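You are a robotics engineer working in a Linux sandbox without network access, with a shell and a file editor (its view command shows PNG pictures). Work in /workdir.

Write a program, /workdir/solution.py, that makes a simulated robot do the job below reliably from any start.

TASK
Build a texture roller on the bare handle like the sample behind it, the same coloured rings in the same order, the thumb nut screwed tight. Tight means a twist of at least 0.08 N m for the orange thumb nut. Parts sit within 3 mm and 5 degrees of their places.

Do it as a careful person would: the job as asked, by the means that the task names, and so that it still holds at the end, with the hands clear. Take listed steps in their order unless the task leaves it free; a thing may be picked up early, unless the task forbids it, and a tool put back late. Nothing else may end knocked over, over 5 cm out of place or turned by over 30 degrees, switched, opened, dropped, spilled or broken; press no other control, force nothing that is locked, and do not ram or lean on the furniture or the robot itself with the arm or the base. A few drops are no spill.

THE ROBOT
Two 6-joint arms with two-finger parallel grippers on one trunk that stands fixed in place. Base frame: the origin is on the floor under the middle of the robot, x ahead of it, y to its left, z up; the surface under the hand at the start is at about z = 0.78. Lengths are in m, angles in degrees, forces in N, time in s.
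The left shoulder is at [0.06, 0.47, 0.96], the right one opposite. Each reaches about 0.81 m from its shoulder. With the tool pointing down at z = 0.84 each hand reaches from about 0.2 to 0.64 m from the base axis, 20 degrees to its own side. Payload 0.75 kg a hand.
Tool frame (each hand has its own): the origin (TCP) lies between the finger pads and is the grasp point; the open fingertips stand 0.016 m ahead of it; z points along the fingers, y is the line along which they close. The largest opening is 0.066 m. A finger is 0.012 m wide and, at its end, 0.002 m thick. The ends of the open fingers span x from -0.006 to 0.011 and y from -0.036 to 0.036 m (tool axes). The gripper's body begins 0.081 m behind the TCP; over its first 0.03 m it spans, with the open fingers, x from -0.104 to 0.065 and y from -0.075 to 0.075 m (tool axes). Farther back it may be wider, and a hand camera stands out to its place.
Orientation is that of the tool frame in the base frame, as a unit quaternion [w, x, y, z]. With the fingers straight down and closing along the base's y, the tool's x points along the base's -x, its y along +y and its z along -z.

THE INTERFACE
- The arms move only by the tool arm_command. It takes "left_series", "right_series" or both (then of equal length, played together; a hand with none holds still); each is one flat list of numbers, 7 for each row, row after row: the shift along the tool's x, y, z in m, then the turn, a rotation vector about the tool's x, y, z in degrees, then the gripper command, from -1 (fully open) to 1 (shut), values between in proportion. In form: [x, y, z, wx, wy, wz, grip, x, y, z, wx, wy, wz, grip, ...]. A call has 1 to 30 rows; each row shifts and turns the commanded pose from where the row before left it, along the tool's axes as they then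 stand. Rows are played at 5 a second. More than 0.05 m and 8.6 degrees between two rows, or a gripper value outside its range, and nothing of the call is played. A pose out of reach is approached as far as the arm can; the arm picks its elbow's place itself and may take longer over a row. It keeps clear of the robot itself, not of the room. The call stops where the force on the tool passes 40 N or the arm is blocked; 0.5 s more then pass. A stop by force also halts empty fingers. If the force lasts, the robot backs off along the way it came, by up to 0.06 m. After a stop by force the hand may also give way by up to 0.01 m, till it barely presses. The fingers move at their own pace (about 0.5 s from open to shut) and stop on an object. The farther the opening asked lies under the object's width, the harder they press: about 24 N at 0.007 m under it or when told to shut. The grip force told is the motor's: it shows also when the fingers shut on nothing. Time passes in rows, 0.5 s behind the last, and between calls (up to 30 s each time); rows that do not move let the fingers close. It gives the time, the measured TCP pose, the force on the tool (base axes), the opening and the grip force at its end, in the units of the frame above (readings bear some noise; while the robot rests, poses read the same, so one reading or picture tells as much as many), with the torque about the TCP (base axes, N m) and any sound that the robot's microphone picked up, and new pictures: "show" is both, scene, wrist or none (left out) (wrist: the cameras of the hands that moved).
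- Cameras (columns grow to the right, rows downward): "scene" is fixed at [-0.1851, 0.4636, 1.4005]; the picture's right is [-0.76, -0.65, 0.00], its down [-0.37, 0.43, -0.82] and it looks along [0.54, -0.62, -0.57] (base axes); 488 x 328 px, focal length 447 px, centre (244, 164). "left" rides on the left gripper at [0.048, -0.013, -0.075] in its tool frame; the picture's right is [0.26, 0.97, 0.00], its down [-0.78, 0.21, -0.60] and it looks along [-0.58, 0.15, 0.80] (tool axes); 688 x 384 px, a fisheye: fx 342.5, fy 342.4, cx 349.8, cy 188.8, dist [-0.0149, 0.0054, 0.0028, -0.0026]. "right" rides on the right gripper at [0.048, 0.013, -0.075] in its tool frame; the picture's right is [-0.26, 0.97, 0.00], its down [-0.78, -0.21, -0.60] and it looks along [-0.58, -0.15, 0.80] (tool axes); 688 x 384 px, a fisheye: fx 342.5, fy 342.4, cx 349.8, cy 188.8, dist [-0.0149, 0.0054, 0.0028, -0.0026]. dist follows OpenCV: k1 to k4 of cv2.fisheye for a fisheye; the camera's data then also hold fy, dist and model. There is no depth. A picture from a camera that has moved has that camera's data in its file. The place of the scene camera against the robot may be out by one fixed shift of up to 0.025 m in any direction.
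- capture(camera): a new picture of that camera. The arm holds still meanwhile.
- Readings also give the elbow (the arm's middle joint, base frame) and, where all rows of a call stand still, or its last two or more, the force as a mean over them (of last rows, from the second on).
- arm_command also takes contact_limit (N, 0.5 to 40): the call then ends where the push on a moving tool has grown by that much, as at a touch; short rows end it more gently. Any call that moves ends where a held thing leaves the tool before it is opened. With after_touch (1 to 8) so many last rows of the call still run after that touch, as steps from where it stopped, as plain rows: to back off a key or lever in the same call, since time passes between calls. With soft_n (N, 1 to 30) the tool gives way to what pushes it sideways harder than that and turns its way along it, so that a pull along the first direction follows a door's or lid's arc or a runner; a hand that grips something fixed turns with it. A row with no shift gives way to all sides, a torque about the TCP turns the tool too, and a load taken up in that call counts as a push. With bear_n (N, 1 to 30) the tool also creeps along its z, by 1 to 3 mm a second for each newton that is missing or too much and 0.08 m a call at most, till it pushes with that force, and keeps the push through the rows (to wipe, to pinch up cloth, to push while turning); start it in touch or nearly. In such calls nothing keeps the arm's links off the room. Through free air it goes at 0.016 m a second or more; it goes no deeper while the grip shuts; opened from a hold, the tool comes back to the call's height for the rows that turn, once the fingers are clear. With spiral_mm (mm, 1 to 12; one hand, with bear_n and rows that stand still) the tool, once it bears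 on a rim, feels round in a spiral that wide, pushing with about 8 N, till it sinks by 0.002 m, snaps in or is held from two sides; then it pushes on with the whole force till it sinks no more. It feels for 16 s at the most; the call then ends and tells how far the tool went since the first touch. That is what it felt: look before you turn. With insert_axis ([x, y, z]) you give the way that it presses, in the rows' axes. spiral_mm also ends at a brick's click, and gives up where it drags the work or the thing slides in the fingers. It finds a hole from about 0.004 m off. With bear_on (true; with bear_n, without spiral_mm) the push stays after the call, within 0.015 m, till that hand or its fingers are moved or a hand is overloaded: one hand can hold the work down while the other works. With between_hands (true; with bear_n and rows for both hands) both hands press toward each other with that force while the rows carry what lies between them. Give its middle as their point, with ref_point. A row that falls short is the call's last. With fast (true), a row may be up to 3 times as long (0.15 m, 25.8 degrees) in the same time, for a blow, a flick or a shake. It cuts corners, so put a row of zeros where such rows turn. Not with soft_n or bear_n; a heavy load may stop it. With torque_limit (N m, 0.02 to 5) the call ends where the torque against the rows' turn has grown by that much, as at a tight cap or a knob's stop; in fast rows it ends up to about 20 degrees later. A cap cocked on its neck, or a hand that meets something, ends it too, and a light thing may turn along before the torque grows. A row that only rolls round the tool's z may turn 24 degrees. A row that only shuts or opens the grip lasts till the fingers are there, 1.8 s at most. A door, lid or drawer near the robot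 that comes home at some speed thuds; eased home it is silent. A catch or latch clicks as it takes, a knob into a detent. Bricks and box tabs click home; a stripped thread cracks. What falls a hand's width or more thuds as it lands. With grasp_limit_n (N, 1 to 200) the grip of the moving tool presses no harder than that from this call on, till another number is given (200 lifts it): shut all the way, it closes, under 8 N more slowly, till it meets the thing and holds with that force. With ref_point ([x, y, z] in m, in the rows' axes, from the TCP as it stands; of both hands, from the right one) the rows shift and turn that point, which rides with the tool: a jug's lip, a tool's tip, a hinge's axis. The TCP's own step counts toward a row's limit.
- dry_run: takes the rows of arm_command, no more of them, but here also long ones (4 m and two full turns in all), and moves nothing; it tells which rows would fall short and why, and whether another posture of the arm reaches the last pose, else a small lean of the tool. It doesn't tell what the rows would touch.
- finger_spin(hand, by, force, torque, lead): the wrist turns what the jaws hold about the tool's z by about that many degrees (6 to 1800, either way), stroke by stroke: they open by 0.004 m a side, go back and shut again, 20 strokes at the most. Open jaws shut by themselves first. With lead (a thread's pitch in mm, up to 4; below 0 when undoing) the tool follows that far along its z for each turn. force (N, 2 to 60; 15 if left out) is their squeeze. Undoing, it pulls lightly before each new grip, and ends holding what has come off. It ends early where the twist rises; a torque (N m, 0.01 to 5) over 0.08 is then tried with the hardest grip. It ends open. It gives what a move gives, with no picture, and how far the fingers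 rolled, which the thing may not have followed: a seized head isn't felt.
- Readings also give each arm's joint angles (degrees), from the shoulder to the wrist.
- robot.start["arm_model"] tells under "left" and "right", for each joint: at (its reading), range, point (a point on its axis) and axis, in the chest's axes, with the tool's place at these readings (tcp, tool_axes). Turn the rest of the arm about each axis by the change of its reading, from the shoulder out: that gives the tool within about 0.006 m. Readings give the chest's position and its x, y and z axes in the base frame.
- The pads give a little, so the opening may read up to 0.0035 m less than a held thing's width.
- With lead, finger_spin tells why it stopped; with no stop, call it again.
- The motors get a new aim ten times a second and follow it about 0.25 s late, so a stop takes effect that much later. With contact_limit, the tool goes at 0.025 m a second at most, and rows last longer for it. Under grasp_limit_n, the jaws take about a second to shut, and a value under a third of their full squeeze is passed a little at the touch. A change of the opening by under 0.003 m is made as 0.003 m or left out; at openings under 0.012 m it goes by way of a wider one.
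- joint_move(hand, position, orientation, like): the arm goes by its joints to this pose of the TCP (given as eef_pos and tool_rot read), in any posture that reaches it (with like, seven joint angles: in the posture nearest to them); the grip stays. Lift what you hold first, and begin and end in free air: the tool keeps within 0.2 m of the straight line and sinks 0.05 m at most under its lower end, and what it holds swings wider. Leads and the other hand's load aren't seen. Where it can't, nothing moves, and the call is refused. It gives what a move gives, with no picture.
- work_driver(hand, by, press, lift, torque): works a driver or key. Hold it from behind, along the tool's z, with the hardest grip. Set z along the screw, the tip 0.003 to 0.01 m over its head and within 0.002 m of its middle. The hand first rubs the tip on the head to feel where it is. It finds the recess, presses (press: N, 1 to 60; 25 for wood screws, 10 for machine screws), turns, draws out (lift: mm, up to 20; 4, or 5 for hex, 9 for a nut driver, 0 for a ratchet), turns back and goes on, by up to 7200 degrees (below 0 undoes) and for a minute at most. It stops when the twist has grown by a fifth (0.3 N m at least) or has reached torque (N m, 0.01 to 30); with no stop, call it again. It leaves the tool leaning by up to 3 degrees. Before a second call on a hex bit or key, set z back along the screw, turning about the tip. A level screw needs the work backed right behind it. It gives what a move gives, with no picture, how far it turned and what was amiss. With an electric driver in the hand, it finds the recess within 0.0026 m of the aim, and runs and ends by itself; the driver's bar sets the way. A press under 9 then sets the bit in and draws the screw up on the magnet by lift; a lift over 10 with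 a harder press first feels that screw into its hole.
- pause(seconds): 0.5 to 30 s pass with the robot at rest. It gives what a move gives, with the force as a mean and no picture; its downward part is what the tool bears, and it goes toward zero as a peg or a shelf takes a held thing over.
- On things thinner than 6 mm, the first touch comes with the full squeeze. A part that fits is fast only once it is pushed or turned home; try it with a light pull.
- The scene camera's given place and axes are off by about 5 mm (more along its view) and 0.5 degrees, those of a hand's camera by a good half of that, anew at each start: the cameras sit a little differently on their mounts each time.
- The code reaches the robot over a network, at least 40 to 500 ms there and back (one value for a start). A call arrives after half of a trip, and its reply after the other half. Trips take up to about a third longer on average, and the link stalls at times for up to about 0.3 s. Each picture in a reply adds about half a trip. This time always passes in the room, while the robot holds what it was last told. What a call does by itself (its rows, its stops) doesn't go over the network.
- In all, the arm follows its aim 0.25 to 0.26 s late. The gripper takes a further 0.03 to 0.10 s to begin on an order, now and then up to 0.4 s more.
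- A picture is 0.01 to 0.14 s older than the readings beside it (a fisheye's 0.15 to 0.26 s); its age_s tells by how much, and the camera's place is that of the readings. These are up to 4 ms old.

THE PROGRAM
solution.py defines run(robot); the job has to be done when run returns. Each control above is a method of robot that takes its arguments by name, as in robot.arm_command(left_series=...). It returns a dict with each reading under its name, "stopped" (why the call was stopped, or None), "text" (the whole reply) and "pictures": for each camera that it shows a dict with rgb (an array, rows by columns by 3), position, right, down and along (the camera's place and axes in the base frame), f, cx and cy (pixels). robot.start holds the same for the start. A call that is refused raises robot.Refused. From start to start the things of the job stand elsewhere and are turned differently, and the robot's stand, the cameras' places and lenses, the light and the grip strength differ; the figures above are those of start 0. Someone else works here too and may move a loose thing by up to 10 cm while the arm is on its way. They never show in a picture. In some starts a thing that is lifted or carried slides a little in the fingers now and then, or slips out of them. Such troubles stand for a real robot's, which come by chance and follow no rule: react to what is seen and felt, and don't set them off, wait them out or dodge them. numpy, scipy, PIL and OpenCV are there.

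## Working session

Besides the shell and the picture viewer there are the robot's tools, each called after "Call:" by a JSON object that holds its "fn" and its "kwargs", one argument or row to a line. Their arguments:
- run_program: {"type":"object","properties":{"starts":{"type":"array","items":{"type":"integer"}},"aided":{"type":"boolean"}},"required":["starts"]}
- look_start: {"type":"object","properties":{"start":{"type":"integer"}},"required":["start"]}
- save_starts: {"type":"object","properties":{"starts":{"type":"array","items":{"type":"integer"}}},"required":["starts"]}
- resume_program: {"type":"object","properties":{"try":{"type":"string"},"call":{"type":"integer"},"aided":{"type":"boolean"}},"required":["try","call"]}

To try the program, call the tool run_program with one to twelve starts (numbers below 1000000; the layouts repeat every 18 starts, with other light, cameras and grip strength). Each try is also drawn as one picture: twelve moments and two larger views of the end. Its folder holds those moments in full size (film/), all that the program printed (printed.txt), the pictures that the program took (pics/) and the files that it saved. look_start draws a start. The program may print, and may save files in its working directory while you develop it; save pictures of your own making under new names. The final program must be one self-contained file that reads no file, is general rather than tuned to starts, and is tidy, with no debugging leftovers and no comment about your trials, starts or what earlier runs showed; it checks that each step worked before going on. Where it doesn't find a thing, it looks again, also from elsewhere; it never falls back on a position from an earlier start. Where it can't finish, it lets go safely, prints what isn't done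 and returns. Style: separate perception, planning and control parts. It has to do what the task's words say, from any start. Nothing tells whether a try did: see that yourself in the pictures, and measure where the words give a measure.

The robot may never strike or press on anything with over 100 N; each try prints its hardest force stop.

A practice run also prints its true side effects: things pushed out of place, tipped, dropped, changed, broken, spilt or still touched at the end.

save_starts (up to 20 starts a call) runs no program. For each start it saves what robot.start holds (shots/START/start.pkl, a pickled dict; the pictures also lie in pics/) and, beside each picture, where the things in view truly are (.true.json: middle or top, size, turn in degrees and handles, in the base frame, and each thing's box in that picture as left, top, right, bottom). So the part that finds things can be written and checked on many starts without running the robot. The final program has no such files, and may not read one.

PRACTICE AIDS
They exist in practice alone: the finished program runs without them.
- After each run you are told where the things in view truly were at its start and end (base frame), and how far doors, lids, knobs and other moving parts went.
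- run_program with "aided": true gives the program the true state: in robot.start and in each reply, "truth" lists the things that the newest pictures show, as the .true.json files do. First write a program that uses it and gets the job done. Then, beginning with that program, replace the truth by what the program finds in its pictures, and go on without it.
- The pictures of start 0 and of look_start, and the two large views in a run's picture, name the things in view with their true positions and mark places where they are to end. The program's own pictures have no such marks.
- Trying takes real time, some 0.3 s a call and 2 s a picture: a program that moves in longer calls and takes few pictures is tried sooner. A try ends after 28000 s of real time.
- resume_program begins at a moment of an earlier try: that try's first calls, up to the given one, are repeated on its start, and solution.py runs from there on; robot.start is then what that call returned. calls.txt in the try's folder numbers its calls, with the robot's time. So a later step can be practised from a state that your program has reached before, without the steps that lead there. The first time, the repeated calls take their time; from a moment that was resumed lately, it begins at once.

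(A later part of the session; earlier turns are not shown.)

```bash
cd /workdir; cat src/1_geometry.py src/2_shapes.py
```

```text
"""Builds a texture roller like the sample: core, five rings, end disc, washer and thumb nut.

Perception fits models of the fixture and the parts to the wrist pictures, and learns each
arm's joint errors on the way. Planning chooses hands, grasps, hand-over spots and routes.
Control moves the arms by their readings. The job strings the steps together and checks each.
"""
from contextlib import contextmanager
from functools import cache, cached_property, partial
from itertools import islice, product
from typing import NamedTuple

import cv2
import numpy as np
from scipy.spatial.transform import Rotation

MM = 1e-3
DEG = np.pi / 180
HANDS = ('left', 'right')
UP = np.array([0.0, 0.0, 1.0])
DOWNWARD = np.diag([-1.0, 1.0, -1.0])


class Trouble(Exception):
    """A step did not work."""


# ----------------------------------------------------------------------------
# Geometry
# ----------------------------------------------------------------------------

def skew(v):
    return np.array([[0, -v[2], v[1]], [v[2], 0, -v[0]], [-v[1], v[0], 0]])


def rotation(vector):
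    return cv2.Rodrigues(np.array(vector, float))[0]


def rotation_vector(R):
    return Rotation.from_matrix(R).as_rotvec()


def pose(position=(0, 0, 0), R=None):
    T = np.eye(4)
    T[:3, 3] = position
    if R is not None:
        T[:3, :3] = R
    return T


def upright(x, y, z, yaw=0.0):
    return pose((x, y, z), rotation(UP * yaw))


def hand_pose(position, yaw=0.0, pitch=0.0):
    """The tool pointing down, turned about the vertical, then pitched about its closing line."""
    return pose(position, rotation(UP * yaw) @ DOWNWARD @ rotation((0, pitch, 0)))


def raised(T, height):
    return pose(T[:3, 3] + UP * height, T[:3, :3])


def step_pose(d):
    return pose(d[:3], rotation(d[3:]))


def inverse(T):
    return pose(-T[:3, :3].T @ T[:3, 3], T[:3, :3].T)


def transform(T, points):
    return np.asarray(points) @ T[:3, :3].T + T[:3, 3]


def difference(T, start):
    """Shift and turn that lead from `start` to `T`, in the axes they are given in."""
    return np.r_[T[:3, 3] - start[:3, 3], rotation_vector(T[:3, :3] @ start[:3, :3].T)]


def displaced(T, d):
    return pose(T[:3, 3] + d[:3], rotation(d[3:]) @ T[:3, :3])


def unit(v):
    return v / (np.linalg.norm(v, axis=-1, keepdims=True) + 1e-12)


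def nearest_rotation(M):
    u, _, v = np.linalg.svd(M)
    return u @ v


def heading(T):
    return np.arctan2(T[1, 0], T[0, 0])


def lean(T):
    """Angle between the vertical and the z axis of a pose, whichever way that points."""
    return np.arccos(min(abs(T[2, 2]), 1.0))


def wrap(angle, period=2 * np.pi):
    return (angle + period / 2) % period - period / 2


class Chain:
    """Kinematics of one arm, in the terms of its readings."""

    JOINTS = [0, 1, 3, 4, 5, 6]
    LEAST_BEND = 12 * DEG

    def __init__(self, start, hand):
        model = start['arm_model'][hand]
        chest = np.array(start['chest position'])
        self.hand = hand
        self.home = np.radians(model['at'])[self.JOINTS]
        self.limits = np.radians(model['range'])[self.JOINTS]
        self.points = np.array(model['point'])[self.JOINTS] + chest
        self.axes = unit(np.array(model['axis'])[self.JOINTS])
        self.tool = pose(np.array(model['tcp']) + chest, nearest_rotation(np.array(model['tool_axes']).T))
        self.shoulder, elbow, wrist = self.points[[1, 2, 4]]
        self.wrist = transform(inverse(self.tool), wrist)
        self.length = np.linalg.norm(elbow - self.shoulder) + np.linalg.norm(wrist - elbow)
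        self.roll_sense = np.sign(self.axes[5] @ self.tool[:3, 2])

    def forward(self, q):
        """Tool pose, and each joint's twist (velocity at the origin, then turn) as a column."""
        T = np.eye(4)
        axes, points = np.zeros((6, 3)), np.zeros((6, 3))
        for k, (axis, point, turn) in enumerate(zip(self.axes, self.points, q - self.home)):
            axes[k], points[k] = T[:3, :3] @ axis, transform(T, point)
            R = rotation(axis * turn)
            T = T @ pose(point - R @ point, R)
        return T @ self.tool, np.vstack([np.cross(points, axes).T, axes.T])

    def jacobian(self, q):
        T, twists = self.forward(q)
        return T, np.vstack([twists[:3] - skew(T[:3, 3]) @ twists[3:], twists[3:]])

    def bend(self, T):
        """How far the elbow is from straight with the tool at `T`."""
        return 2 * np.arccos(min(np.linalg.norm(transform(T, self.wrist) - self.shoulder) / self.length, 1.0))

    def solve(self, T):
        """Joint angles that give the tool pose `T` with the elbow up, or None."""
        if self.bend(T) < self.LEAST_BEND:
            return None
        x, y, _ = transform(T, self.wrist) - self.shoulder
        q = np.array([np.arctan2(y, x) * self.axes[0, 2], 0.5, 1.0, 0.0, 1.5, 0.0])
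        q[5] = self.roll_sense * heading(inverse(self.forward(q)[0]) @ T)
        for _ in range(40):
            reached, J = self.jacobian(q)
            error = difference(T, reached)
            if np.abs(error).max() < 1e-5:
                return wrap(q)
            step = np.linalg.solve(J.T @ J + 1e-6 * np.eye(6), J.T @ error)
            q = q + step / max(1.0, np.abs(step).max() / 0.4)
        return None

    def read_pose(self, reading):
        w, x, y, z = reading[self.hand + '_tool_rot']
        return pose(reading[self.hand + '_eef_pos'], Rotation.from_quat([x, y, z, w]).as_matrix())

    def read_joints(self, reading):
        """The joint readings, with their rounding refined by the tool pose read beside them."""
        q = np.radians(reading[self.hand + '_joint angles'])[self.JOINTS]
        T, J = self.jacobian(q)
        weight = 1 / np.array([1e-4] * 3 + [1.2e-3] * 3)
        A = np.vstack([J * weight[:, None], np.eye(6) / 6e-4])
        b = np.r_[difference(self.read_pose(reading), T) * weight, np.zeros(6)]
        return q + np.linalg.lstsq(A, b, rcond=None)[0]


# ----------------------------------------------------------------------------
# Shapes of the things, each a few prisms along its own z (sizes in mm)
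# ----------------------------------------------------------------------------

def circle(diameter, sides=48):
    angles = np.arange(sides) * 2 * np.pi / sides
    return diameter / 2 * np.c_[np.cos(angles), np.sin(angles)]


def rectangle(width, length):
    return np.array([[1, 1], [-1, 1], [-1, -1], [1, -1]]) * [width / 2, length / 2]


def rounded_bar(width, length, head_radius, tail_radius):
    corners = []
    for k, (sx, sy) in enumerate([(1, 1), (-1, 1), (-1, -1), (1, -1)]):
        radius = head_radius if sy > 0 else tail_radius
        angles = (k + np.linspace(0, 1, 6)) * np.pi / 2
        middle = [sx * (width / 2 - radius), sy * (length / 2 - radius)]
        corners.append(middle + radius * np.c_[np.cos(angles), np.sin(angles)])
    return np.vstack(corners)


def toothed(teeth, profile):
    """An outline that repeats a profile of (fraction of the pitch, radius)."""
    fractions, radii = np.array(profile).T
    angles = (np.arange(teeth)[:, None] + fractions).ravel() * 2 * np.pi / teeth
    return np.tile(radii, teeth)[:, None] * np.c_[np.cos(angles), np.sin(angles)]


class Prism:
    """A solid with an optional hole. It gives points on its edges and tells what it hides."""

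    GRID = 0.25 * MM

    def __init__(self, outline, bottom, top, hole=None, at=(0, 0), step=1.0, weight=1.0, walls=True, rim=True):
        self.outline = (outline + at) * MM
        self.hole = None if hole is None else (hole + at) * MM
        self.bottom, self.top = bottom * MM, top * MM
        self.step, self.weight, self.walls, self.rim = step * MM, weight, walls, rim
        self.low = np.r_[self.outline.min(0), self.bottom]
        self.high = np.r_[self.outline.max(0), self.top]
        self.solid = self._cross_section() if top - bottom > 1 else None

    def _cross_section(self):
        size = np.ceil((self.high - self.low)[:2] / self.GRID).astype(int) + 1
        section = np.zeros(size[::-1], np.uint8)
        for polygon, value in ((self.outline, 1), (self.hole, 0)):
            if polygon is not None:
                corners = np.round((polygon - self.low[:2]) / self.GRID * 16).astype(np.int32)
                cv2.fillPoly(section, [corners], value, shift=4)
        return cv2.erode(section, np.ones((3, 3)), borderValue=0).astype(bool)

    def edges(self):
        """Rows of: point, direction, the normals of the two faces, and whether the crease shows."""
        rows = []
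        for polygon in [self.outline] + ([] if self.hole is None else [self.hole[::-1]]):
            sides = np.roll(polygon, -1, 0) - polygon
            lengths = np.linalg.norm(sides, axis=1)
            along = np.c_[unit(sides), np.zeros(len(sides))]
            normals = np.cross(along, UP)
            ends = np.cumsum(lengths)
            count = int(ends[-1] / self.step)
            runs = (np.arange(count) + 0.5) * ends[-1] / count
            side = np.searchsorted(ends, runs)
            left = ends[side] - runs
            clear = (lengths[side] < 5 * MM) | (np.minimum(left, lengths[side] - left) > 0.6 * MM)
            side, left = side[clear], left[clear]
            points = polygon[side] + along[side, :2] * (lengths[side] - left)[:, None]
            ones = np.ones((len(side), 1))
            if self.rim:
                rows.append(np.c_[points, ones * self.top, along[side], normals[side], ones * UP, ones])
            if self.solid is None or not self.walls:
                continue
            rows.append(np.c_[points, ones * self.bottom, along[side], normals[side], ones * -UP, ones])
            ones = np.ones((len(polygon), 1))
            for z in np.arange(self.bottom + self.step, self.top - 0.4 * self.step, self.step):
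                rows.append(np.c_[polygon, ones * z, ones * UP, normals, np.roll(normals, 1, 0),
                                  ones * (len(polygon) == 4)])
        return np.vstack(rows)

    def skin(self):
        """Rows of: a point on the surface away from the edges, and its normal."""
        middle = (self.low + self.high)[:2] / 2
        ring = circle(2, 12) @ rotation(UP * 0.26)[:2, :2]
        reach = np.abs(self.outline - middle).max(0).min()
        inner = 0 if self.hole is None else np.linalg.norm(self.hole - middle, axis=1).max()
        ones = np.ones((len(ring), 1))
        face = middle + ring * (reach * 0.9 + inner) / 2
        wall = middle + ring * reach / (np.abs(ring).max(1, keepdims=True) if len(self.outline) == 4 else 1)
        rows = [np.c_[face, ones * self.top, ones * UP], np.c_[face, ones * self.bottom, ones * -UP]]
        for share in (0.35, 0.65) if self.top - self.bottom > 8 * MM else ():
            rows.append(np.c_[wall, ones * (self.bottom + share * (self.top - self.bottom)), ring, 0 * ones])
        return np.vstack(rows)

    def hides(self, points, eye):
        """Which of the points, given in this prism's frame, it hides from the eye."""
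        hidden = np.zeros(len(points), bool)
        if self.solid is None:
            return hidden
        rays = eye - points + 1e-12
        shrink = np.array([0, 0, 0.3 * MM])
        a, b = (self.low + shrink - points) / rays, (self.high - shrink - points) / rays
        enter, leave = np.maximum(np.minimum(a, b).max(1), 0), np.minimum(np.maximum(a, b).min(1), 1)
        met = np.nonzero(leave > enter)[0]
        t = enter[met, None] + (leave - enter)[met, None] * np.linspace(0.02, 0.98, 12)
        cells = np.round((points[met, None, :2] + t[..., None] * rays[met, None, :2] - self.low[:2]) / self.GRID)
        cells = np.clip(cells.astype(int), 0, np.array(self.solid.shape[::-1]) - 1)
        hidden[met] = self.solid[cells[..., 1], cells[..., 0]].any(1)
        return hidden

    def distances(self, points):
        """How near each of the points comes to the box or cylinder around this prism."""
        offsets, half = np.abs(points - (self.low + self.high) / 2), (self.high - self.low) / 2
        if len(self.outline) > 24:
            offsets = np.c_[np.hypot(offsets[:, 0], offsets[:, 1]), np.zeros(len(points)), offsets[:, 2]]
        return np.linalg.norm(np.maximum(offsets - half, 0), axis=1)


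class Shape:
    def __init__(self, prisms):
        self.prisms = prisms
        edges = [prism.edges() for prism in prisms]
        self.edges = np.vstack(edges)
        self.steps = np.concatenate([np.full(len(e), p.step) for e, p in zip(edges, prisms)])
        self.weights = np.concatenate([np.full(len(e), p.weight) for e, p in zip(edges, prisms)])
        self.ranks = np.random.default_rng(0).permutation(len(self.edges)) / len(self.edges)
        self.skin = np.vstack([prism.skin() for prism in prisms if prism.walls])
        low, high = np.min([p.low for p in prisms], 0), np.max([p.high for p in prisms], 0)
        self.middle, self.radius = (low + high) / 2, np.linalg.norm(high - low) / 2
        self.width, self.height = (high - low)[:2].max(), high[2]
        self.points = self.edges[self.ranks * len(self.edges) < 120, :3]

    def rested(self, R):
        """The pose in which it rests, turned by `R`, on the plane z = 0 with its middle over the origin."""
        x, y, _ = R @ self.middle
        return pose((-x, -y, -(self.edges[:, :3] @ R[2]).min()), R)


def square_teeth(root, tip):
    return [(0, root), (0.08, tip), (0.29, tip), (0.5, tip), (0.58, root), (0.79, root)]


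RING_OUTLINES = {
    'green': toothed(20, square_teeth(21.0, 23.0)),
    'yellow': toothed(12, square_teeth(20.5, 23.0)),
    'purple': toothed(8, square_teeth(20.5, 23.0)),
    'red': toothed(28, [(0, 23.0), (0.5, 21.0)]),
    'black': toothed(16, [(k / 8, 21.7 + 1.25 * np.cos(k * np.pi / 4)) for k in range(8)]),
    'blue': toothed(8, [(k / 8, 20.6 + 2.4 * abs(np.cos(k * np.pi / 8))) for k in range(8)]),
}
RING_SEATS = 22.9 + 12.06 * np.arange(5)
BOARD_SIZE, BOARD_THICKNESS = (240, 540), 9
AXLE_SPOT, SAMPLE_SPOT, LABEL_SPOT, LABEL_SIZE = (-50, 40), (78, 40), (41.9, -45.3), (26.3, 90.4)
PEDESTALS, PEDESTAL_HEIGHT = {'disc': ((50, -232), 20), 'washer': ((-45, -168), 14)}, 8
AXLE_TOP, ROLLER_TOP, TABLE_HEIGHT = 102 * MM, 106 * MM, 0.78
SEATS = {'core': 18.5 * MM, 'disc': 83.4 * MM, 'washer': 88.5 * MM, 'nut': 92.3 * MM}
BASE_FRONT, BASE_TOP = 0.18, 0.86


def ring_shapes(colour):
    """A ring as it looks with either face up."""
    outline = RING_OUTLINES[colour]
    return [Shape([Prism(face, 0, 12, rectangle(16.6, 16.6), step=0.8)])
            for face in (outline, outline[::-1] * [1, -1])]


def bar_prism(x=0.0, y=0.0):
    return Prism(rounded_bar(27.8, 164.5, 7, 13), 0, 13.2, at=(x, y - 67.7), step=2, weight=0.3)


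def nut_prisms(bottom=0.0):
    """The fluted body, chamfered into a smooth cap."""
    return [Prism(circle(25.1), bottom, bottom + 12.5, step=0.8, rim=False),
            Prism(circle(24.4), bottom + 12.5, bottom + 13.8, step=0.8, walls=False)]


def sample_shape(order):
    """The sample roller above its handle; plain rings stand in while their order is unread."""
    rings = [Prism(RING_OUTLINES[colour], seat, seat + 12, step=0.8) for colour, seat in zip(order, RING_SEATS)]
    return Shape((rings or [Prism(circle(44.5), 23, 83.3)]) + [Prism(circle(36), 83.5, 88.5), *nut_prisms(92)])


def handle_shape():
    return Shape([bar_prism(), Prism(circle(14), 13.2, 18.3), Prism(circle(8), 18.3, 92, weight=0.5),
                  Prism(circle(5.9), 92, 101, step=0.6)])


def label_shape():
    return Shape([Prism(rectangle(*LABEL_SIZE), 0, 0.3, at=LABEL_SPOT)])


def board_shape():
    cleats = []
    for x, y in (AXLE_SPOT, SAMPLE_SPOT):
        cleats += [(rectangle(7.5, 16), (x + side, y + along)) for side in (-18, 18) for along in (-30, -129)]
        cleats += [(rectangle(16, 8), (x, y + along)) for along in (18.9, -154.4)]
    prisms = [Prism(outline, 0, 9.6, at=at, step=1.5, weight=0.5) for outline, at in cleats]
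    prisms += [Prism(circle(width), 0, PEDESTAL_HEIGHT, at=at, weight=0.1) for at, width in PEDESTALS.values()]
    return Shape(prisms + [bar_prism(*SAMPLE_SPOT), Prism(rectangle(*BOARD_SIZE), -0.1, 0, step=4, weight=0.3)])


def floor_height(points, margin=0.0):
    """Height of the board or the table under points of the board's frame."""
    on_board = (np.abs(points[..., :2]) < np.array(BOARD_SIZE) / 2 * MM + margin).all(-1)
    return np.where(on_board, 0.0, -BOARD_THICKNESS * MM)


class Kind(NamedTuple):
    """What is known of a kind of loose part."""
    shapes: list
    colour: str       # None for bare steel, which mirrors what is around it
    crispness: float  # the share of its outline that usually shows as an edge
    square: bool      # whether it has a square hole or shaft, so that its yaw matters
    lying: float      # angle of its axis from the vertical when it has toppled, or None
    width: float      # between the fingers
    waist: float      # height of the place where it is gripped
    bite: float       # how far the fingertips go beyond that place
    let_go: float     # height on the axle from which it slides home by itself
    thread: float = 0.0   # the last part of its way, which it has to be screwed

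    @property
    def opening(self):
        return self.width + 18 * MM


KINDS = {colour: Kind(ring_shapes(colour), colour, 0.5, True, 90 * DEG, 46 * MM, 6 * MM, 2.5 * MM, 75 * MM)
         for colour in RING_OUTLINES}
KINDS.update(
    core=Kind([Shape([Prism(circle(36), 0, 4.1, rectangle(8.6, 8.6)),
                      Prism(rectangle(16, 16), 4.1, 61.2),
                      Prism(rectangle(12, 12), 61.2, 65, rectangle(8.6, 8.6), walls=False)])],
              'white', 0.75, True, 100 * DEG, 16 * MM, 48 * MM, 3 * MM, 95 * MM),
    disc=Kind([Shape([Prism(circle(36), 0, 4.9, circle(8.2), step=0.8)])],
              'white', 0.85, False, None, 36 * MM, 2.5 * MM, 3.5 * MM, 95 * MM),
    washer=Kind([Shape([Prism(circle(19.6), 0, 3, circle(8.6), step=0.6, weight=0.15, rim=False),
                        Prism(circle(19.4), 0, 3, circle(8.6), step=0.6, weight=1.6, walls=False)])],
                None, 0.8, False, None, 19.6 * MM, 1.5 * MM, 3.5 * MM, 95 * MM),
    nut=Kind([Shape(nut_prisms())], 'orange', 0.8, False, 90 * DEG, 26 * MM, 6.8 * MM, 3 * MM, 98.3 * MM, 6 * MM))

# The middle of the fingertips' edges in the tool frame.
FINGERTIP = np.array([3.5, 0, 16]) * MM
# One finger as (tool x, distance from the plane of its tip, tool z): straight edges, and convex pieces.
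FINGER_EDGES = np.array([[(7.3, 0, 16), (-0.4, 0, 16)], [(-1.9, 0.1, 14), (-13.9, 3.4, -20)],
                         [(9.1, 3.1, 13.5), (13.45, 12.25, -8)]]) * MM
FINGER_PIECES = [np.array(piece) * MM for piece in (
    [(8.6, 0, 16), (-1.7, 0, 16), (8.6, 2, 16), (-1.7, 2, 16), (-24, 6.2, -48), (21, 28, -45), (19, 6, -45)],
    [(21 + x, u, z - 51) for x, z in circle(16.5, 8) for u in (6.7, 25.2)],
    [(19, 6.7, -55), (19, 25.2, -55), (19, 6.7, -71), (19, 30, -71), (-24, 6.2, -48), (-24, 6.2, -71)])]


def finger_points(points, side, opening):
    return (points + [0, opening / 2, 0]) * [1, side, 1]


@cache
def gripper_points(opening):
    """Points on the fingers, and points on the body, the camera and the wrist, in the tool frame."""
    tips, roots = FINGER_PIECES[0][:4], FINGER_PIECES[0][4:]
    finger = [tip + share * (root - tip) for tip, root, share in product(tips, roots, (0, 0.08, 0.17, 0.3, 0.5, 0.75))]
    finger = np.vstack([finger] + FINGER_PIECES[1:])
    body = list(product(np.linspace(-104, 65, 10), np.linspace(-75, 75, 9), (-81, -111)))
    body += product((30, 55, 80), (-30, 0, 30), (-60, -95))
    body += [(x, y, z) for (x, y), z in product(circle(110, 12), (-150, -190, -230))]
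    return np.vstack([finger_points(finger, side, opening) for side in (-1, 1)]), np.array(body) * MM
```

```bash
cd /workdir; cat src/3_perception.py
```

```text
# ----------------------------------------------------------------------------
# Perception: pictures
# ----------------------------------------------------------------------------

COLOURS = {'wood': (210, 163, 104), 'white': (235, 228, 212), 'orange': (232, 123, 36), 'black': (44, 39, 33),
           'red': (190, 52, 34), 'yellow': (205, 162, 20), 'green': (62, 125, 60), 'blue': (48, 57, 122),
           'purple': (117, 67, 126)}


def tint_and_level(rgb):
    """Hue and saturation as a point of the plane, and the logarithm of the brightness."""
    rgb = np.asarray(rgb, np.float32)
    hsv = cv2.cvtColor(rgb.reshape(1, -1, 3), cv2.COLOR_RGB2HSV).reshape(rgb.shape)
    return hsv[..., 1] * np.exp(1j * DEG * hsv[..., 0]), np.log(hsv[..., 2] + 5)


def peaks(scores, least, spacing, count):
    """The cells of the highest scores, no two of them near each other in the last two axes."""
    scores, found = scores.copy(), []
    while len(found) < count and scores.max() > least:
        found.append(np.unravel_index(scores.argmax(), scores.shape))
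        row, column = found[-1][-2:]
        scores[..., max(row - spacing, 0):row + spacing, max(column - spacing, 0):column + spacing] = 0
    return found


def stands_out(plan, inside, around):
    """How much fuller a plan is under one mask than under another, for every place of the masks."""
    kernel = inside / inside.sum() - around / around.sum()
    return cv2.filter2D(plan, -1, kernel.astype(np.float32), borderType=cv2.BORDER_CONSTANT)


def edge_field(rgb, blur):
    """Direction of the local edge as (cos, sin) of its doubled angle, shorter where it is faint."""
    level = np.log(cv2.GaussianBlur(rgb, (0, 0), blur) + 25)
    gx, gy = (cv2.Sobel(level, cv2.CV_32F, *order, scale=1 / 8) for order in ((1, 0), (0, 1)))
    xx, yy, xy = (gx * gx).sum(2), (gy * gy).sum(2), (gx * gy).sum(2)
    total = xx + yy + (0.05 / (0.5 + blur)) ** 2
    return np.dstack([(xx - yy) / total, 2 * xy / total])


def roundness(rgb, radius):
    """How much of a circle of this radius lies on edges of an image, for every place of its centre."""
    y, x = np.mgrid[-int(radius) - 2:int(radius) + 3, -int(radius) - 2:int(radius) + 3]
    band = np.maximum(1.5 - np.abs(np.hypot(x, y) - radius), 0)
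    kernel, field = band / band.sum() * np.exp(2j * np.arctan2(y, x)), edge_field(rgb, 0.8)
    return cv2.filter2D(field[..., 0], -1, kernel.real) + cv2.filter2D(field[..., 1], -1, kernel.imag)


class Picture:
    """One picture of a hand's fisheye camera."""

    def __init__(self, data):
        self.rgb = np.asarray(data['rgb'], np.float32)
        self.focal = np.array([data['f'], data['fy']])
        self.centre = np.array([data['cx'], data['cy']])
        self.bend = np.r_[np.asarray(data['dist'])[::-1], 1.0]
        self.soft = cv2.GaussianBlur(self.rgb, (0, 0), 0.6)
        rows, columns = self.rgb.shape[:2]
        u, v = np.meshgrid(np.arange(columns), np.arange(rows))
        self.clear = np.hypot(u - self.centre[0], v - self.centre[1]) < 0.98 * self.focal[0]
        self.clear[:3] = self.clear[-3:] = self.clear[:, :3] = self.clear[:, -3:] = False
        self.edge_field = cache(partial(edge_field, self.rgb))

    def project(self, points):
        radius = np.hypot(points[..., 0], points[..., 1]) + 1e-12
        angle = np.minimum(np.arctan2(radius, points[..., 2]), 1.5)
        scale = angle * np.polyval(self.bend, angle ** 2) / radius
        return points[..., :2] * scale[..., None] * self.focal + self.centre

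    @staticmethod
    def read(image, pixels):
        cells = np.clip(np.round(pixels).astype(int), 0, np.array(image.shape[1::-1]) - 1)
        return image[cells[..., 1], cells[..., 0]]

    def shows(self, pixels):
        return self.read(self.clear, pixels)

    @cached_property
    def balanced(self):
        """The picture with its brightness and colour cast evened out by the wood that it shows."""
        tint, level = tint_and_level(self.soft)
        wood = self.clear & (np.abs(tint - tint_and_level(COLOURS['wood'])[0]) < 0.17) & (level > np.log(60))
        return self.soft * (COLOURS['wood'] / np.median(self.soft[wood], 0)) if wood.sum() > 2000 else self.soft

    def likeness(self, pixels, colour):
        """From 0 to 1, and over a half where no other of COLOURS is nearer."""
        tint, level = tint_and_level(self.read(self.balanced, pixels))
        tints, levels = tint_and_level(list(COLOURS.values()))
        too_far = np.maximum(np.abs(level[..., None] - levels + 0.2) - 0.65, 0)
        distances = np.hypot(np.abs(tint[..., None] - tints), 0.6 * too_far) + 1e-3
        index = list(COLOURS).index(colour)
        other = np.delete(distances, index, -1).min(-1)
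        return other / (other + distances[..., index])

    @staticmethod
    def sample(image, pixels):
        grid = pixels.astype(np.float32)
        return cv2.remap(image, grid[..., 0], grid[..., 1], cv2.INTER_LINEAR, borderMode=cv2.BORDER_REPLICATE)

    def cover(self, points):
        """Leave out the convex area around some points given in the camera's frame."""
        between = (points[:, None] + points[None]).reshape(-1, 3) / 2
        hull = cv2.convexHull(np.round(self.project(between)).astype(np.int32))
        area = np.zeros(self.clear.shape, np.uint8)
        cv2.fillConvexPoly(area, hull, 1)
        cv2.polylines(area, [hull], True, 1, 6)
        self.clear &= area == 0

    def match(self, pixels, normals, weights, reach, blur):
        """How well edge points agree with the picture, for every shift up to `reach` pixels."""
        stride = 1 if blur < 1.5 else 2
        shifts = np.arange(-(reach // stride), reach // stride + 1) * stride
        margin = reach + 1
        field = cv2.copyMakeBorder(self.edge_field(blur) * self.clear[..., None], *[margin] * 4, cv2.BORDER_CONSTANT)
        doubled = np.c_[normals[:, 0] ** 2 - normals[:, 1] ** 2, 2 * normals[:, 0] * normals[:, 1]]
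        doubled = (doubled * (weights / weights.sum())[:, None]).astype(np.float32)
        scores = np.zeros((len(shifts), len(shifts)), np.float32)
        for (u, v), direction in zip(np.round(pixels).astype(int) + margin + shifts[0], doubled):
            scores += field[v:v + shifts[-1] * 2 + 1:stride, u:u + shifts[-1] * 2 + 1:stride] @ direction
        return scores, np.dstack(np.meshgrid(shifts, shifts)).astype(float)

    def nearest_edges(self, pixels, normals, reach):
        """Distance along each normal to the edge that suits best, and how distinct that edge is (0 to 1)."""
        runs = np.arange(-reach - 1, reach + 1.01, 0.5)
        line = pixels[:, None] + runs[:, None] * normals[:, None]
        sideways = 0.7 * normals[:, None, ::-1] * [-1, 1]
        profile = sum(self.sample(self.soft, line + k * sideways) for k in (-1, 0, 1)) / 3
        slope = np.linalg.norm(profile[:, 2:] - profile[:, :-2], axis=2)
        contrast = slope / (profile[:, 1:-1].mean(2) + 25)
        distinct = (contrast ** 2 / (contrast ** 2 + 0.08 ** 2))[:, 1:-1]
        peak = (slope[:, 1:-1] >= slope[:, :-2]) & (slope[:, 1:-1] > slope[:, 2:])
        merit = peak * distinct * np.exp(-0.5 * (runs[2:-2] / (0.8 * reach)) ** 2)
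        best, each = merit.argmax(1), np.arange(len(pixels))
        before, top, after = (slope[each, best + k] for k in range(3))
        fine = 0.25 * (before - after) / np.minimum(before - 2 * top + after, -1e-6)
        found = peak[each, best]
        return (runs[best + 2] + fine) * found, distinct[each, best] * found


# ----------------------------------------------------------------------------
# Perception: the frames of the scene and their joint estimate
# ----------------------------------------------------------------------------

def spread(sideways, vertical, tilt, yaw):
    """Standard deviations of a pose, from mm and degrees."""
    return np.array([sideways * MM] * 2 + [vertical * MM] + [tilt * DEG] * 2 + [yaw * DEG])


class Frame:
    """A pose under a parent frame; six numbers of the scene's state correct it."""

    def __init__(self, scene, name, shape=None):
        self.scene, self.name, self.shape = scene, name, shape
        self.slot = scene.allocate(6)
        self.parent = self.local = None

    @property
    def known(self):
        return self.local is not None and (self.parent is None or self.parent.known)

    def put(self, parent, local, deviation):
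        self.parent, self.local = parent, local
        self.scene.reset(self.slot, np.full(6, 1e-6))
        self.loosen(deviation)

    def loosen(self, deviation):
        """Allow for a movement with these standard deviations along the parent's axes."""
        axes = np.kron(np.eye(2), self.local[:3, :3])
        self.scene.cov[self.slot, self.slot] += axes.T @ np.diag(deviation ** 2) @ axes

    def forget(self):
        self.parent = self.local = None

    def within(self, other):
        return inverse(other.pose) @ self.pose

    @property
    def relative(self):
        return self.local @ step_pose(self.scene.state[self.slot])

    @property
    def pose(self):
        return self.relative if self.parent is None else self.parent.pose @ self.relative

    def jacobian(self):
        """The frame's twist in the world for a change of each number of the state."""
        J = np.zeros((6, len(self.scene.state))) if self.parent is None else self.parent.jacobian()
        T = self.pose
        J[:3, self.slot] = np.c_[T[:3, :3], skew(T[:3, 3]) @ T[:3, :3]]
        J[3:, self.slot] = np.c_[np.zeros((3, 3)), T[:3, :3]]
        return J


class ToolFrame:
    """Where a hand truly is: its joint readings, plus an offset and some play in each joint."""

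    OFFSET = np.array([2.5, 2.5, 2.5, 4, 4, 4]) * DEG
    PLAY = np.array([0.15, 0.12, 0.12, 0.25, 0.2, 0.25]) * DEG
    DRIFT = 0.1 * DEG
    known = True

    def __init__(self, scene, chain, reading):
        self.scene, self.chain, self.hand = scene, chain, chain.hand
        self.parent = Frame(scene, 'stand')
        self.parent.put(None, np.eye(4), spread(3, 8, 0.4, 0.1))
        self.offset, self.play = scene.allocate(6), scene.allocate(6)
        scene.reset(self.offset, self.OFFSET)
        scene.reset(self.play, self.PLAY)
        self.joints = chain.read_joints(reading)
        self._solved = None, None
        self.follow(reading)

    def follow(self, reading):
        """Take over new readings; the farther a joint has turned, the less its former play tells."""
        self.read_pose, self.opening = self.chain.read_pose(reading), reading[self.hand + '_grip_width']
        self.twist = -self.read_pose[:3, 2] @ reading[self.hand + '_moment']
        joints = self.chain.read_joints(reading)
        turned = np.abs(joints - self.joints)
        self.joints = joints
        kept = np.exp(-(turned + 0.1 * turned.max()) / (1.0 * DEG))
        scene = self.scene
        scene.state[self.play] *= kept
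        scene.cov[self.play] *= kept[:, None]
        scene.cov[:, self.play] *= kept
        scene.cov[self.play, self.play] += np.diag(self.PLAY ** 2 * (1 - kept ** 2))
        scene.cov[self.offset, self.offset] += np.eye(6) * self.DRIFT ** 2 * turned[:5].max()

    @property
    def error(self):
        return self.scene.state[self.offset] + self.scene.state[self.play]

    def _forward(self):
        q = self.joints + self.error
        if not np.array_equal(q, self._solved[0]):
            self._solved = q, self.chain.forward(q)
        return self._solved[1]

    @property
    def pose(self):
        return self.parent.pose @ self._forward()[0]

    def jacobian(self):
        J = self.parent.jacobian()
        J[:, self.offset] = J[:, self.play] = self._forward()[1]
        return J

    def bend(self, T):
        return self.chain.bend(inverse(self.parent.pose) @ T)

    def posture(self, T):
        """The joint readings at which the tool is truly at `T`, or None."""
        q = self.chain.solve(inverse(self.parent.pose) @ T)
        return None if q is None else q - self.error


class Scene:
    """A Kalman filter over both arms' errors and the poses of all things."""

    def __init__(self):
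        self.state, self.cov = np.zeros(0), np.zeros((0, 0))
        self.things = []

    def allocate(self, count):
        start = len(self.state)
        self.state, self.cov = np.r_[self.state, np.zeros(count)], np.pad(self.cov, (0, count))
        self.reset(slice(start, start + count), np.ones(count))
        return slice(start, start + count)

    def reset(self, slot, deviation):
        self.state[slot] = self.cov[slot] = self.cov[:, slot] = 0
        self.cov[slot, slot] = np.diag(deviation ** 2)

    def save(self):
        return self.state.copy(), self.cov.copy()

    def restore(self, saved):
        self.state, self.cov = (array.copy() for array in saved)

    def add(self, thing):
        self.things.append(thing)
        return thing

    def solids(self):
        return [thing for thing in self.things if thing.known]


# ----------------------------------------------------------------------------
# Perception: fitting the scene to a picture
# ----------------------------------------------------------------------------

class Outline:
    """The edge points of one thing that a camera should see."""

    def __init__(self, view, thing, spacing=2.5):
        self.view, self.thing = view, thing
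        shape, T = thing.shape, inverse(view.camera.pose) @ thing.pose
        rays = inverse(T)[:3, 3] - shape.edges[:, :3]
        distances = np.linalg.norm(rays, axis=1)
        first, second = ((shape.edges[:, k:k + 3] * rays).sum(1) > 0 for k in (6, 9))
        drawn = (first != second) | (first & (shape.edges[:, 12] > 0))
        lengths = np.linalg.norm(np.cross(shape.edges[:, 3:6], rays), axis=1) * shape.steps / distances ** 2
        chosen = np.nonzero(drawn & (shape.ranks < lengths * view.picture.focal[0] / spacing))[0]
        chosen = chosen[view.sees(transform(thing.pose, shape.edges[chosen, :3]))]
        self.points, self.directions = shape.edges[chosen, :3], shape.edges[chosen, 3:6]
        self.weights = shape.weights[chosen] * np.where(first == second, 0.6, 1.0)[chosen]

    def __len__(self):
        return len(self.points)

    def project(self):
        """Pixels, edge normals, and each pixel's motion for a twist of the thing against the camera."""
        picture, camera, T = self.view.picture, self.view.camera.pose, self.thing.pose
        world = transform(T, self.points)
        seen = transform(inverse(camera), world)
        pixels = picture.project(seen)
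        slopes = np.stack([(picture.project(seen + 1e-5 * axis) - pixels) / 1e-5 for axis in camera[:3, :3]], -1)
        tangents = unit(np.einsum('nij,nj->ni', slopes, self.directions @ T[:3, :3].T))
        motion = np.concatenate([slopes, np.cross(world[:, None], slopes)], -1)
        return pixels, tangents[:, ::-1] * [-1, 1], motion

    def coupling(self):
        return self.thing.jacobian() - self.view.camera.jacobian()

    def agreement(self):
        """The share of the outline that lies on an edge of the picture, from about 0 to 1."""
        pixels, normals, _ = self.project()
        field = self.view.picture.sample(self.view.picture.edge_field(0.8), pixels[None])[0]
        along = field[:, 0] * (normals[:, 0] ** 2 - normals[:, 1] ** 2) + field[:, 1] * 2 * normals.prod(1)
        return float(np.average(along, weights=self.weights))

    def play(self, cov):
        """How the outline as a whole moves with the state, and the covariance of its place in pixels."""
        H = self.project()[2].mean(0) @ self.coupling()
        return H, H @ cov @ H.T + 2.0 * np.eye(2)

    def slide(self, play, limit=90):
        """The shift in pixels at which it fits best: how far the fit exceeds chance, the shift, its covariance."""
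        picture = self.view.picture
        pixels, normals, _ = self.project()
        inside = np.nonzero(picture.shows(pixels))[0]
        if len(inside) < View.FEWEST_POINTS:
            return -1.0, None, None
        reach = int(min(3 + 3.5 * np.sqrt(np.linalg.eigvalsh(play)[1]), limit))
        some = inside[::1 + len(inside) // 200]
        scores, shifts = picture.match(pixels[some], normals[some], self.weights[some], reach, 1.2 if reach < 25 else 2.0)
        merit = scores - 0.01 * np.einsum('...i,ij,...j', shifts, np.linalg.inv(play), shifts)
        best = np.unravel_index(merit.argmax(), merit.shape)
        rivals = shifts[merit > merit[best] - 0.05] - shifts[best]
        chance = 0.22 + 1.0 / np.sqrt(self.weights[inside].sum())
        return merit[best] - chance, shifts[best], rivals.T @ rivals / len(rivals) * 2 + np.eye(2)


class FingerOutline(Outline):
    """The straight edges of one open finger."""

    def __init__(self, view, tool, side, opening):
        self.view, self.thing = view, tool
        points, directions = [], []
        for start, end in finger_points(FINGER_EDGES, side, opening):
            count = 12 + int(np.linalg.norm(end - start) / (1.5 * MM))
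            points.append(np.linspace(start, end, count))
            directions.append(np.tile(unit(end - start), (count, 1)))
        self.points, self.directions = np.vstack(points), np.vstack(directions)
        self.weights = np.ones(len(self.points))


class View:
    """One picture together with the camera that took it."""

    FEWEST_POINTS = 14

    def __init__(self, scene, camera, picture):
        self.scene, self.camera, self.picture = scene, camera, picture

    def pixels(self, world):
        return self.picture.project(transform(inverse(self.camera.pose), world))

    def sees(self, world):
        """Which points of the world are in the picture and not hidden."""
        camera = self.camera.pose
        visible = ((world - camera[:3, 3]) @ camera[:3, 2] > 0.01) & self.picture.shows(self.pixels(world))
        for other in self.scene.solids():
            into = inverse(other.pose)
            eye = transform(into, camera[:3, 3])
            rays = unit(transform(into, world) - eye)
            near = np.linalg.norm(np.cross(rays, other.shape.middle - eye), axis=1) < other.shape.radius
            for prism in other.shape.prisms:
                tried = np.nonzero(visible & near)[0]
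                if len(tried):
                    visible[tried] = ~prism.hides(transform(into, world[tried]), eye)
        return visible

    def outlines(self, things):
        found = (Outline(self, thing) for thing in things)
        return [outline for outline in found if len(outline) >= self.FEWEST_POINTS]

    def agreement(self, things):
        outlines = self.outlines(things)
        weights = [outline.weights.sum() for outline in outlines]
        return np.average([outline.agreement() for outline in outlines], weights=weights) if outlines else 0.0

    def colour_likeness(self, thing):
        """How much a thing's visible surface looks like its colour; None if that cannot be told."""
        if thing.kind.colour is None or thing.held:
            return None
        T, skin = thing.pose, thing.shape.skin
        world = transform(T, skin[:, :3])
        facing = (unit(self.camera.pose[:3, 3] - world) * (skin[:, 3:] @ T[:3, :3].T)).sum(1) > 0.25
        world = world[facing & self.sees(world)]
        return self.picture.likeness(self.pixels(world), thing.kind.colour).mean() if len(world) > 3 else None

    def plan_of(self, colour, world):
        """The likeness to a colour over a grid of points of the world; it is low where they don't show."""
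        plan = self.picture.likeness(self.pixels(world), colour).astype(np.float32)
        high = plan > 0.3
        plan[high] = np.where(self.sees(world[high]), plan[high], 0.2)
        return plan

    def circles_in(self, world, radius):
        """The roundness over a grid of points of the world, for a radius in its cells; 0 where they don't show."""
        pixels = self.pixels(world)
        plan = roundness(self.picture.sample(self.picture.rgb, pixels), radius)
        high = plan > 0.2
        plan[high] *= self.sees(world[high])
        return plan

    def hide_fingers(self, opening):
        into = inverse(self.camera.relative)
        for side in (-1, 1):
            for piece in FINGER_PIECES:
                self.picture.cover(transform(into, finger_points(piece, side, opening)))

    def fit_fingers(self, opening):
        """Find how the camera sits on its mount from where the empty fingers show."""
        prior = self.scene.state.copy()
        outlines = [FingerOutline(self, self.camera.parent, side, opening) for side in (-1, 1)]
        self.align(outlines)
        cov = self.refine(outlines, prior, (6, 4, 3, 2, 2))
        if min(outline.agreement() for outline in outlines) < 0.7:
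            self.scene.state = prior
            return False
        self.scene.cov = cov
        return True

    def fit(self, things, anchor=None, limit=90):
        """Correct the scene so that the outlines of the things lie on the picture's edges.

        An anchor is brought into place first, by `limit` pixels at most, to narrow the search for the others.
        """
        scene = self.scene
        prior, cov = scene.save()
        if anchor:
            self.align(self.outlines([anchor]), limit)
            scene.cov = 4 * self.refine(self.outlines([anchor]), prior, (8, 6, 5, 4, 3))
        self.align(self.outlines(things))
        if np.abs(scene.state - prior).max() > 0.02:
            self.align(self.outlines(things))
        scene.cov = cov
        self.refine(self.outlines(things), prior, (6, 4, 3, 3) if anchor else (4, 3, 3))
        scene.cov = self.refine(self.outlines(things), prior, (2, 2, 1.5))

    def align(self, outlines, limit=90):
        """Coarse step: slide each outline over the picture as a whole, the surest thing first."""
        scene = self.scene
        cov = scene.cov.copy()
        waiting = list(outlines)
        while waiting:
            outline, H, play = max(((outline, *outline.play(cov)) for outline in waiting),
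                                   key=lambda each: min(each[0].weights.sum(), 120) / np.trace(each[2]) ** 0.25)
            waiting.remove(outline)
            merit, shift, noise = outline.slide(play, limit)
            if merit > 0:
                gain = cov @ H.T @ np.linalg.inv(H @ cov @ H.T + noise)
                scene.state += gain @ shift
                cov -= gain @ H @ cov

    def refine(self, outlines, prior, reaches):
        """Fine step: draw each edge point to the nearest edge. Returns the covariance that results."""
        scene = self.scene
        information = np.linalg.inv(scene.cov)
        for reach in reaches:
            A, b = information.copy(), information @ (prior - scene.state)
            for outline in outlines:
                pixels, normals, motion = outline.project()
                misses, distinct = self.picture.nearest_edges(pixels, normals, reach)
                weights = outline.weights * distinct / (1 + (misses / (0.25 * reach)) ** 2)
                weights /= 0.8 ** 2 * (1 + weights.sum() / 300)
                rows = np.einsum('ni,nij->nj', normals, motion)
                coupling = outline.coupling()
                A += coupling.T @ (rows.T * weights) @ rows @ coupling
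                b += coupling.T @ (rows.T @ (weights * misses))
            scene.state += np.linalg.solve(A, b)
        cov = np.linalg.inv(A)
        return (cov + cov.T) / 2
```

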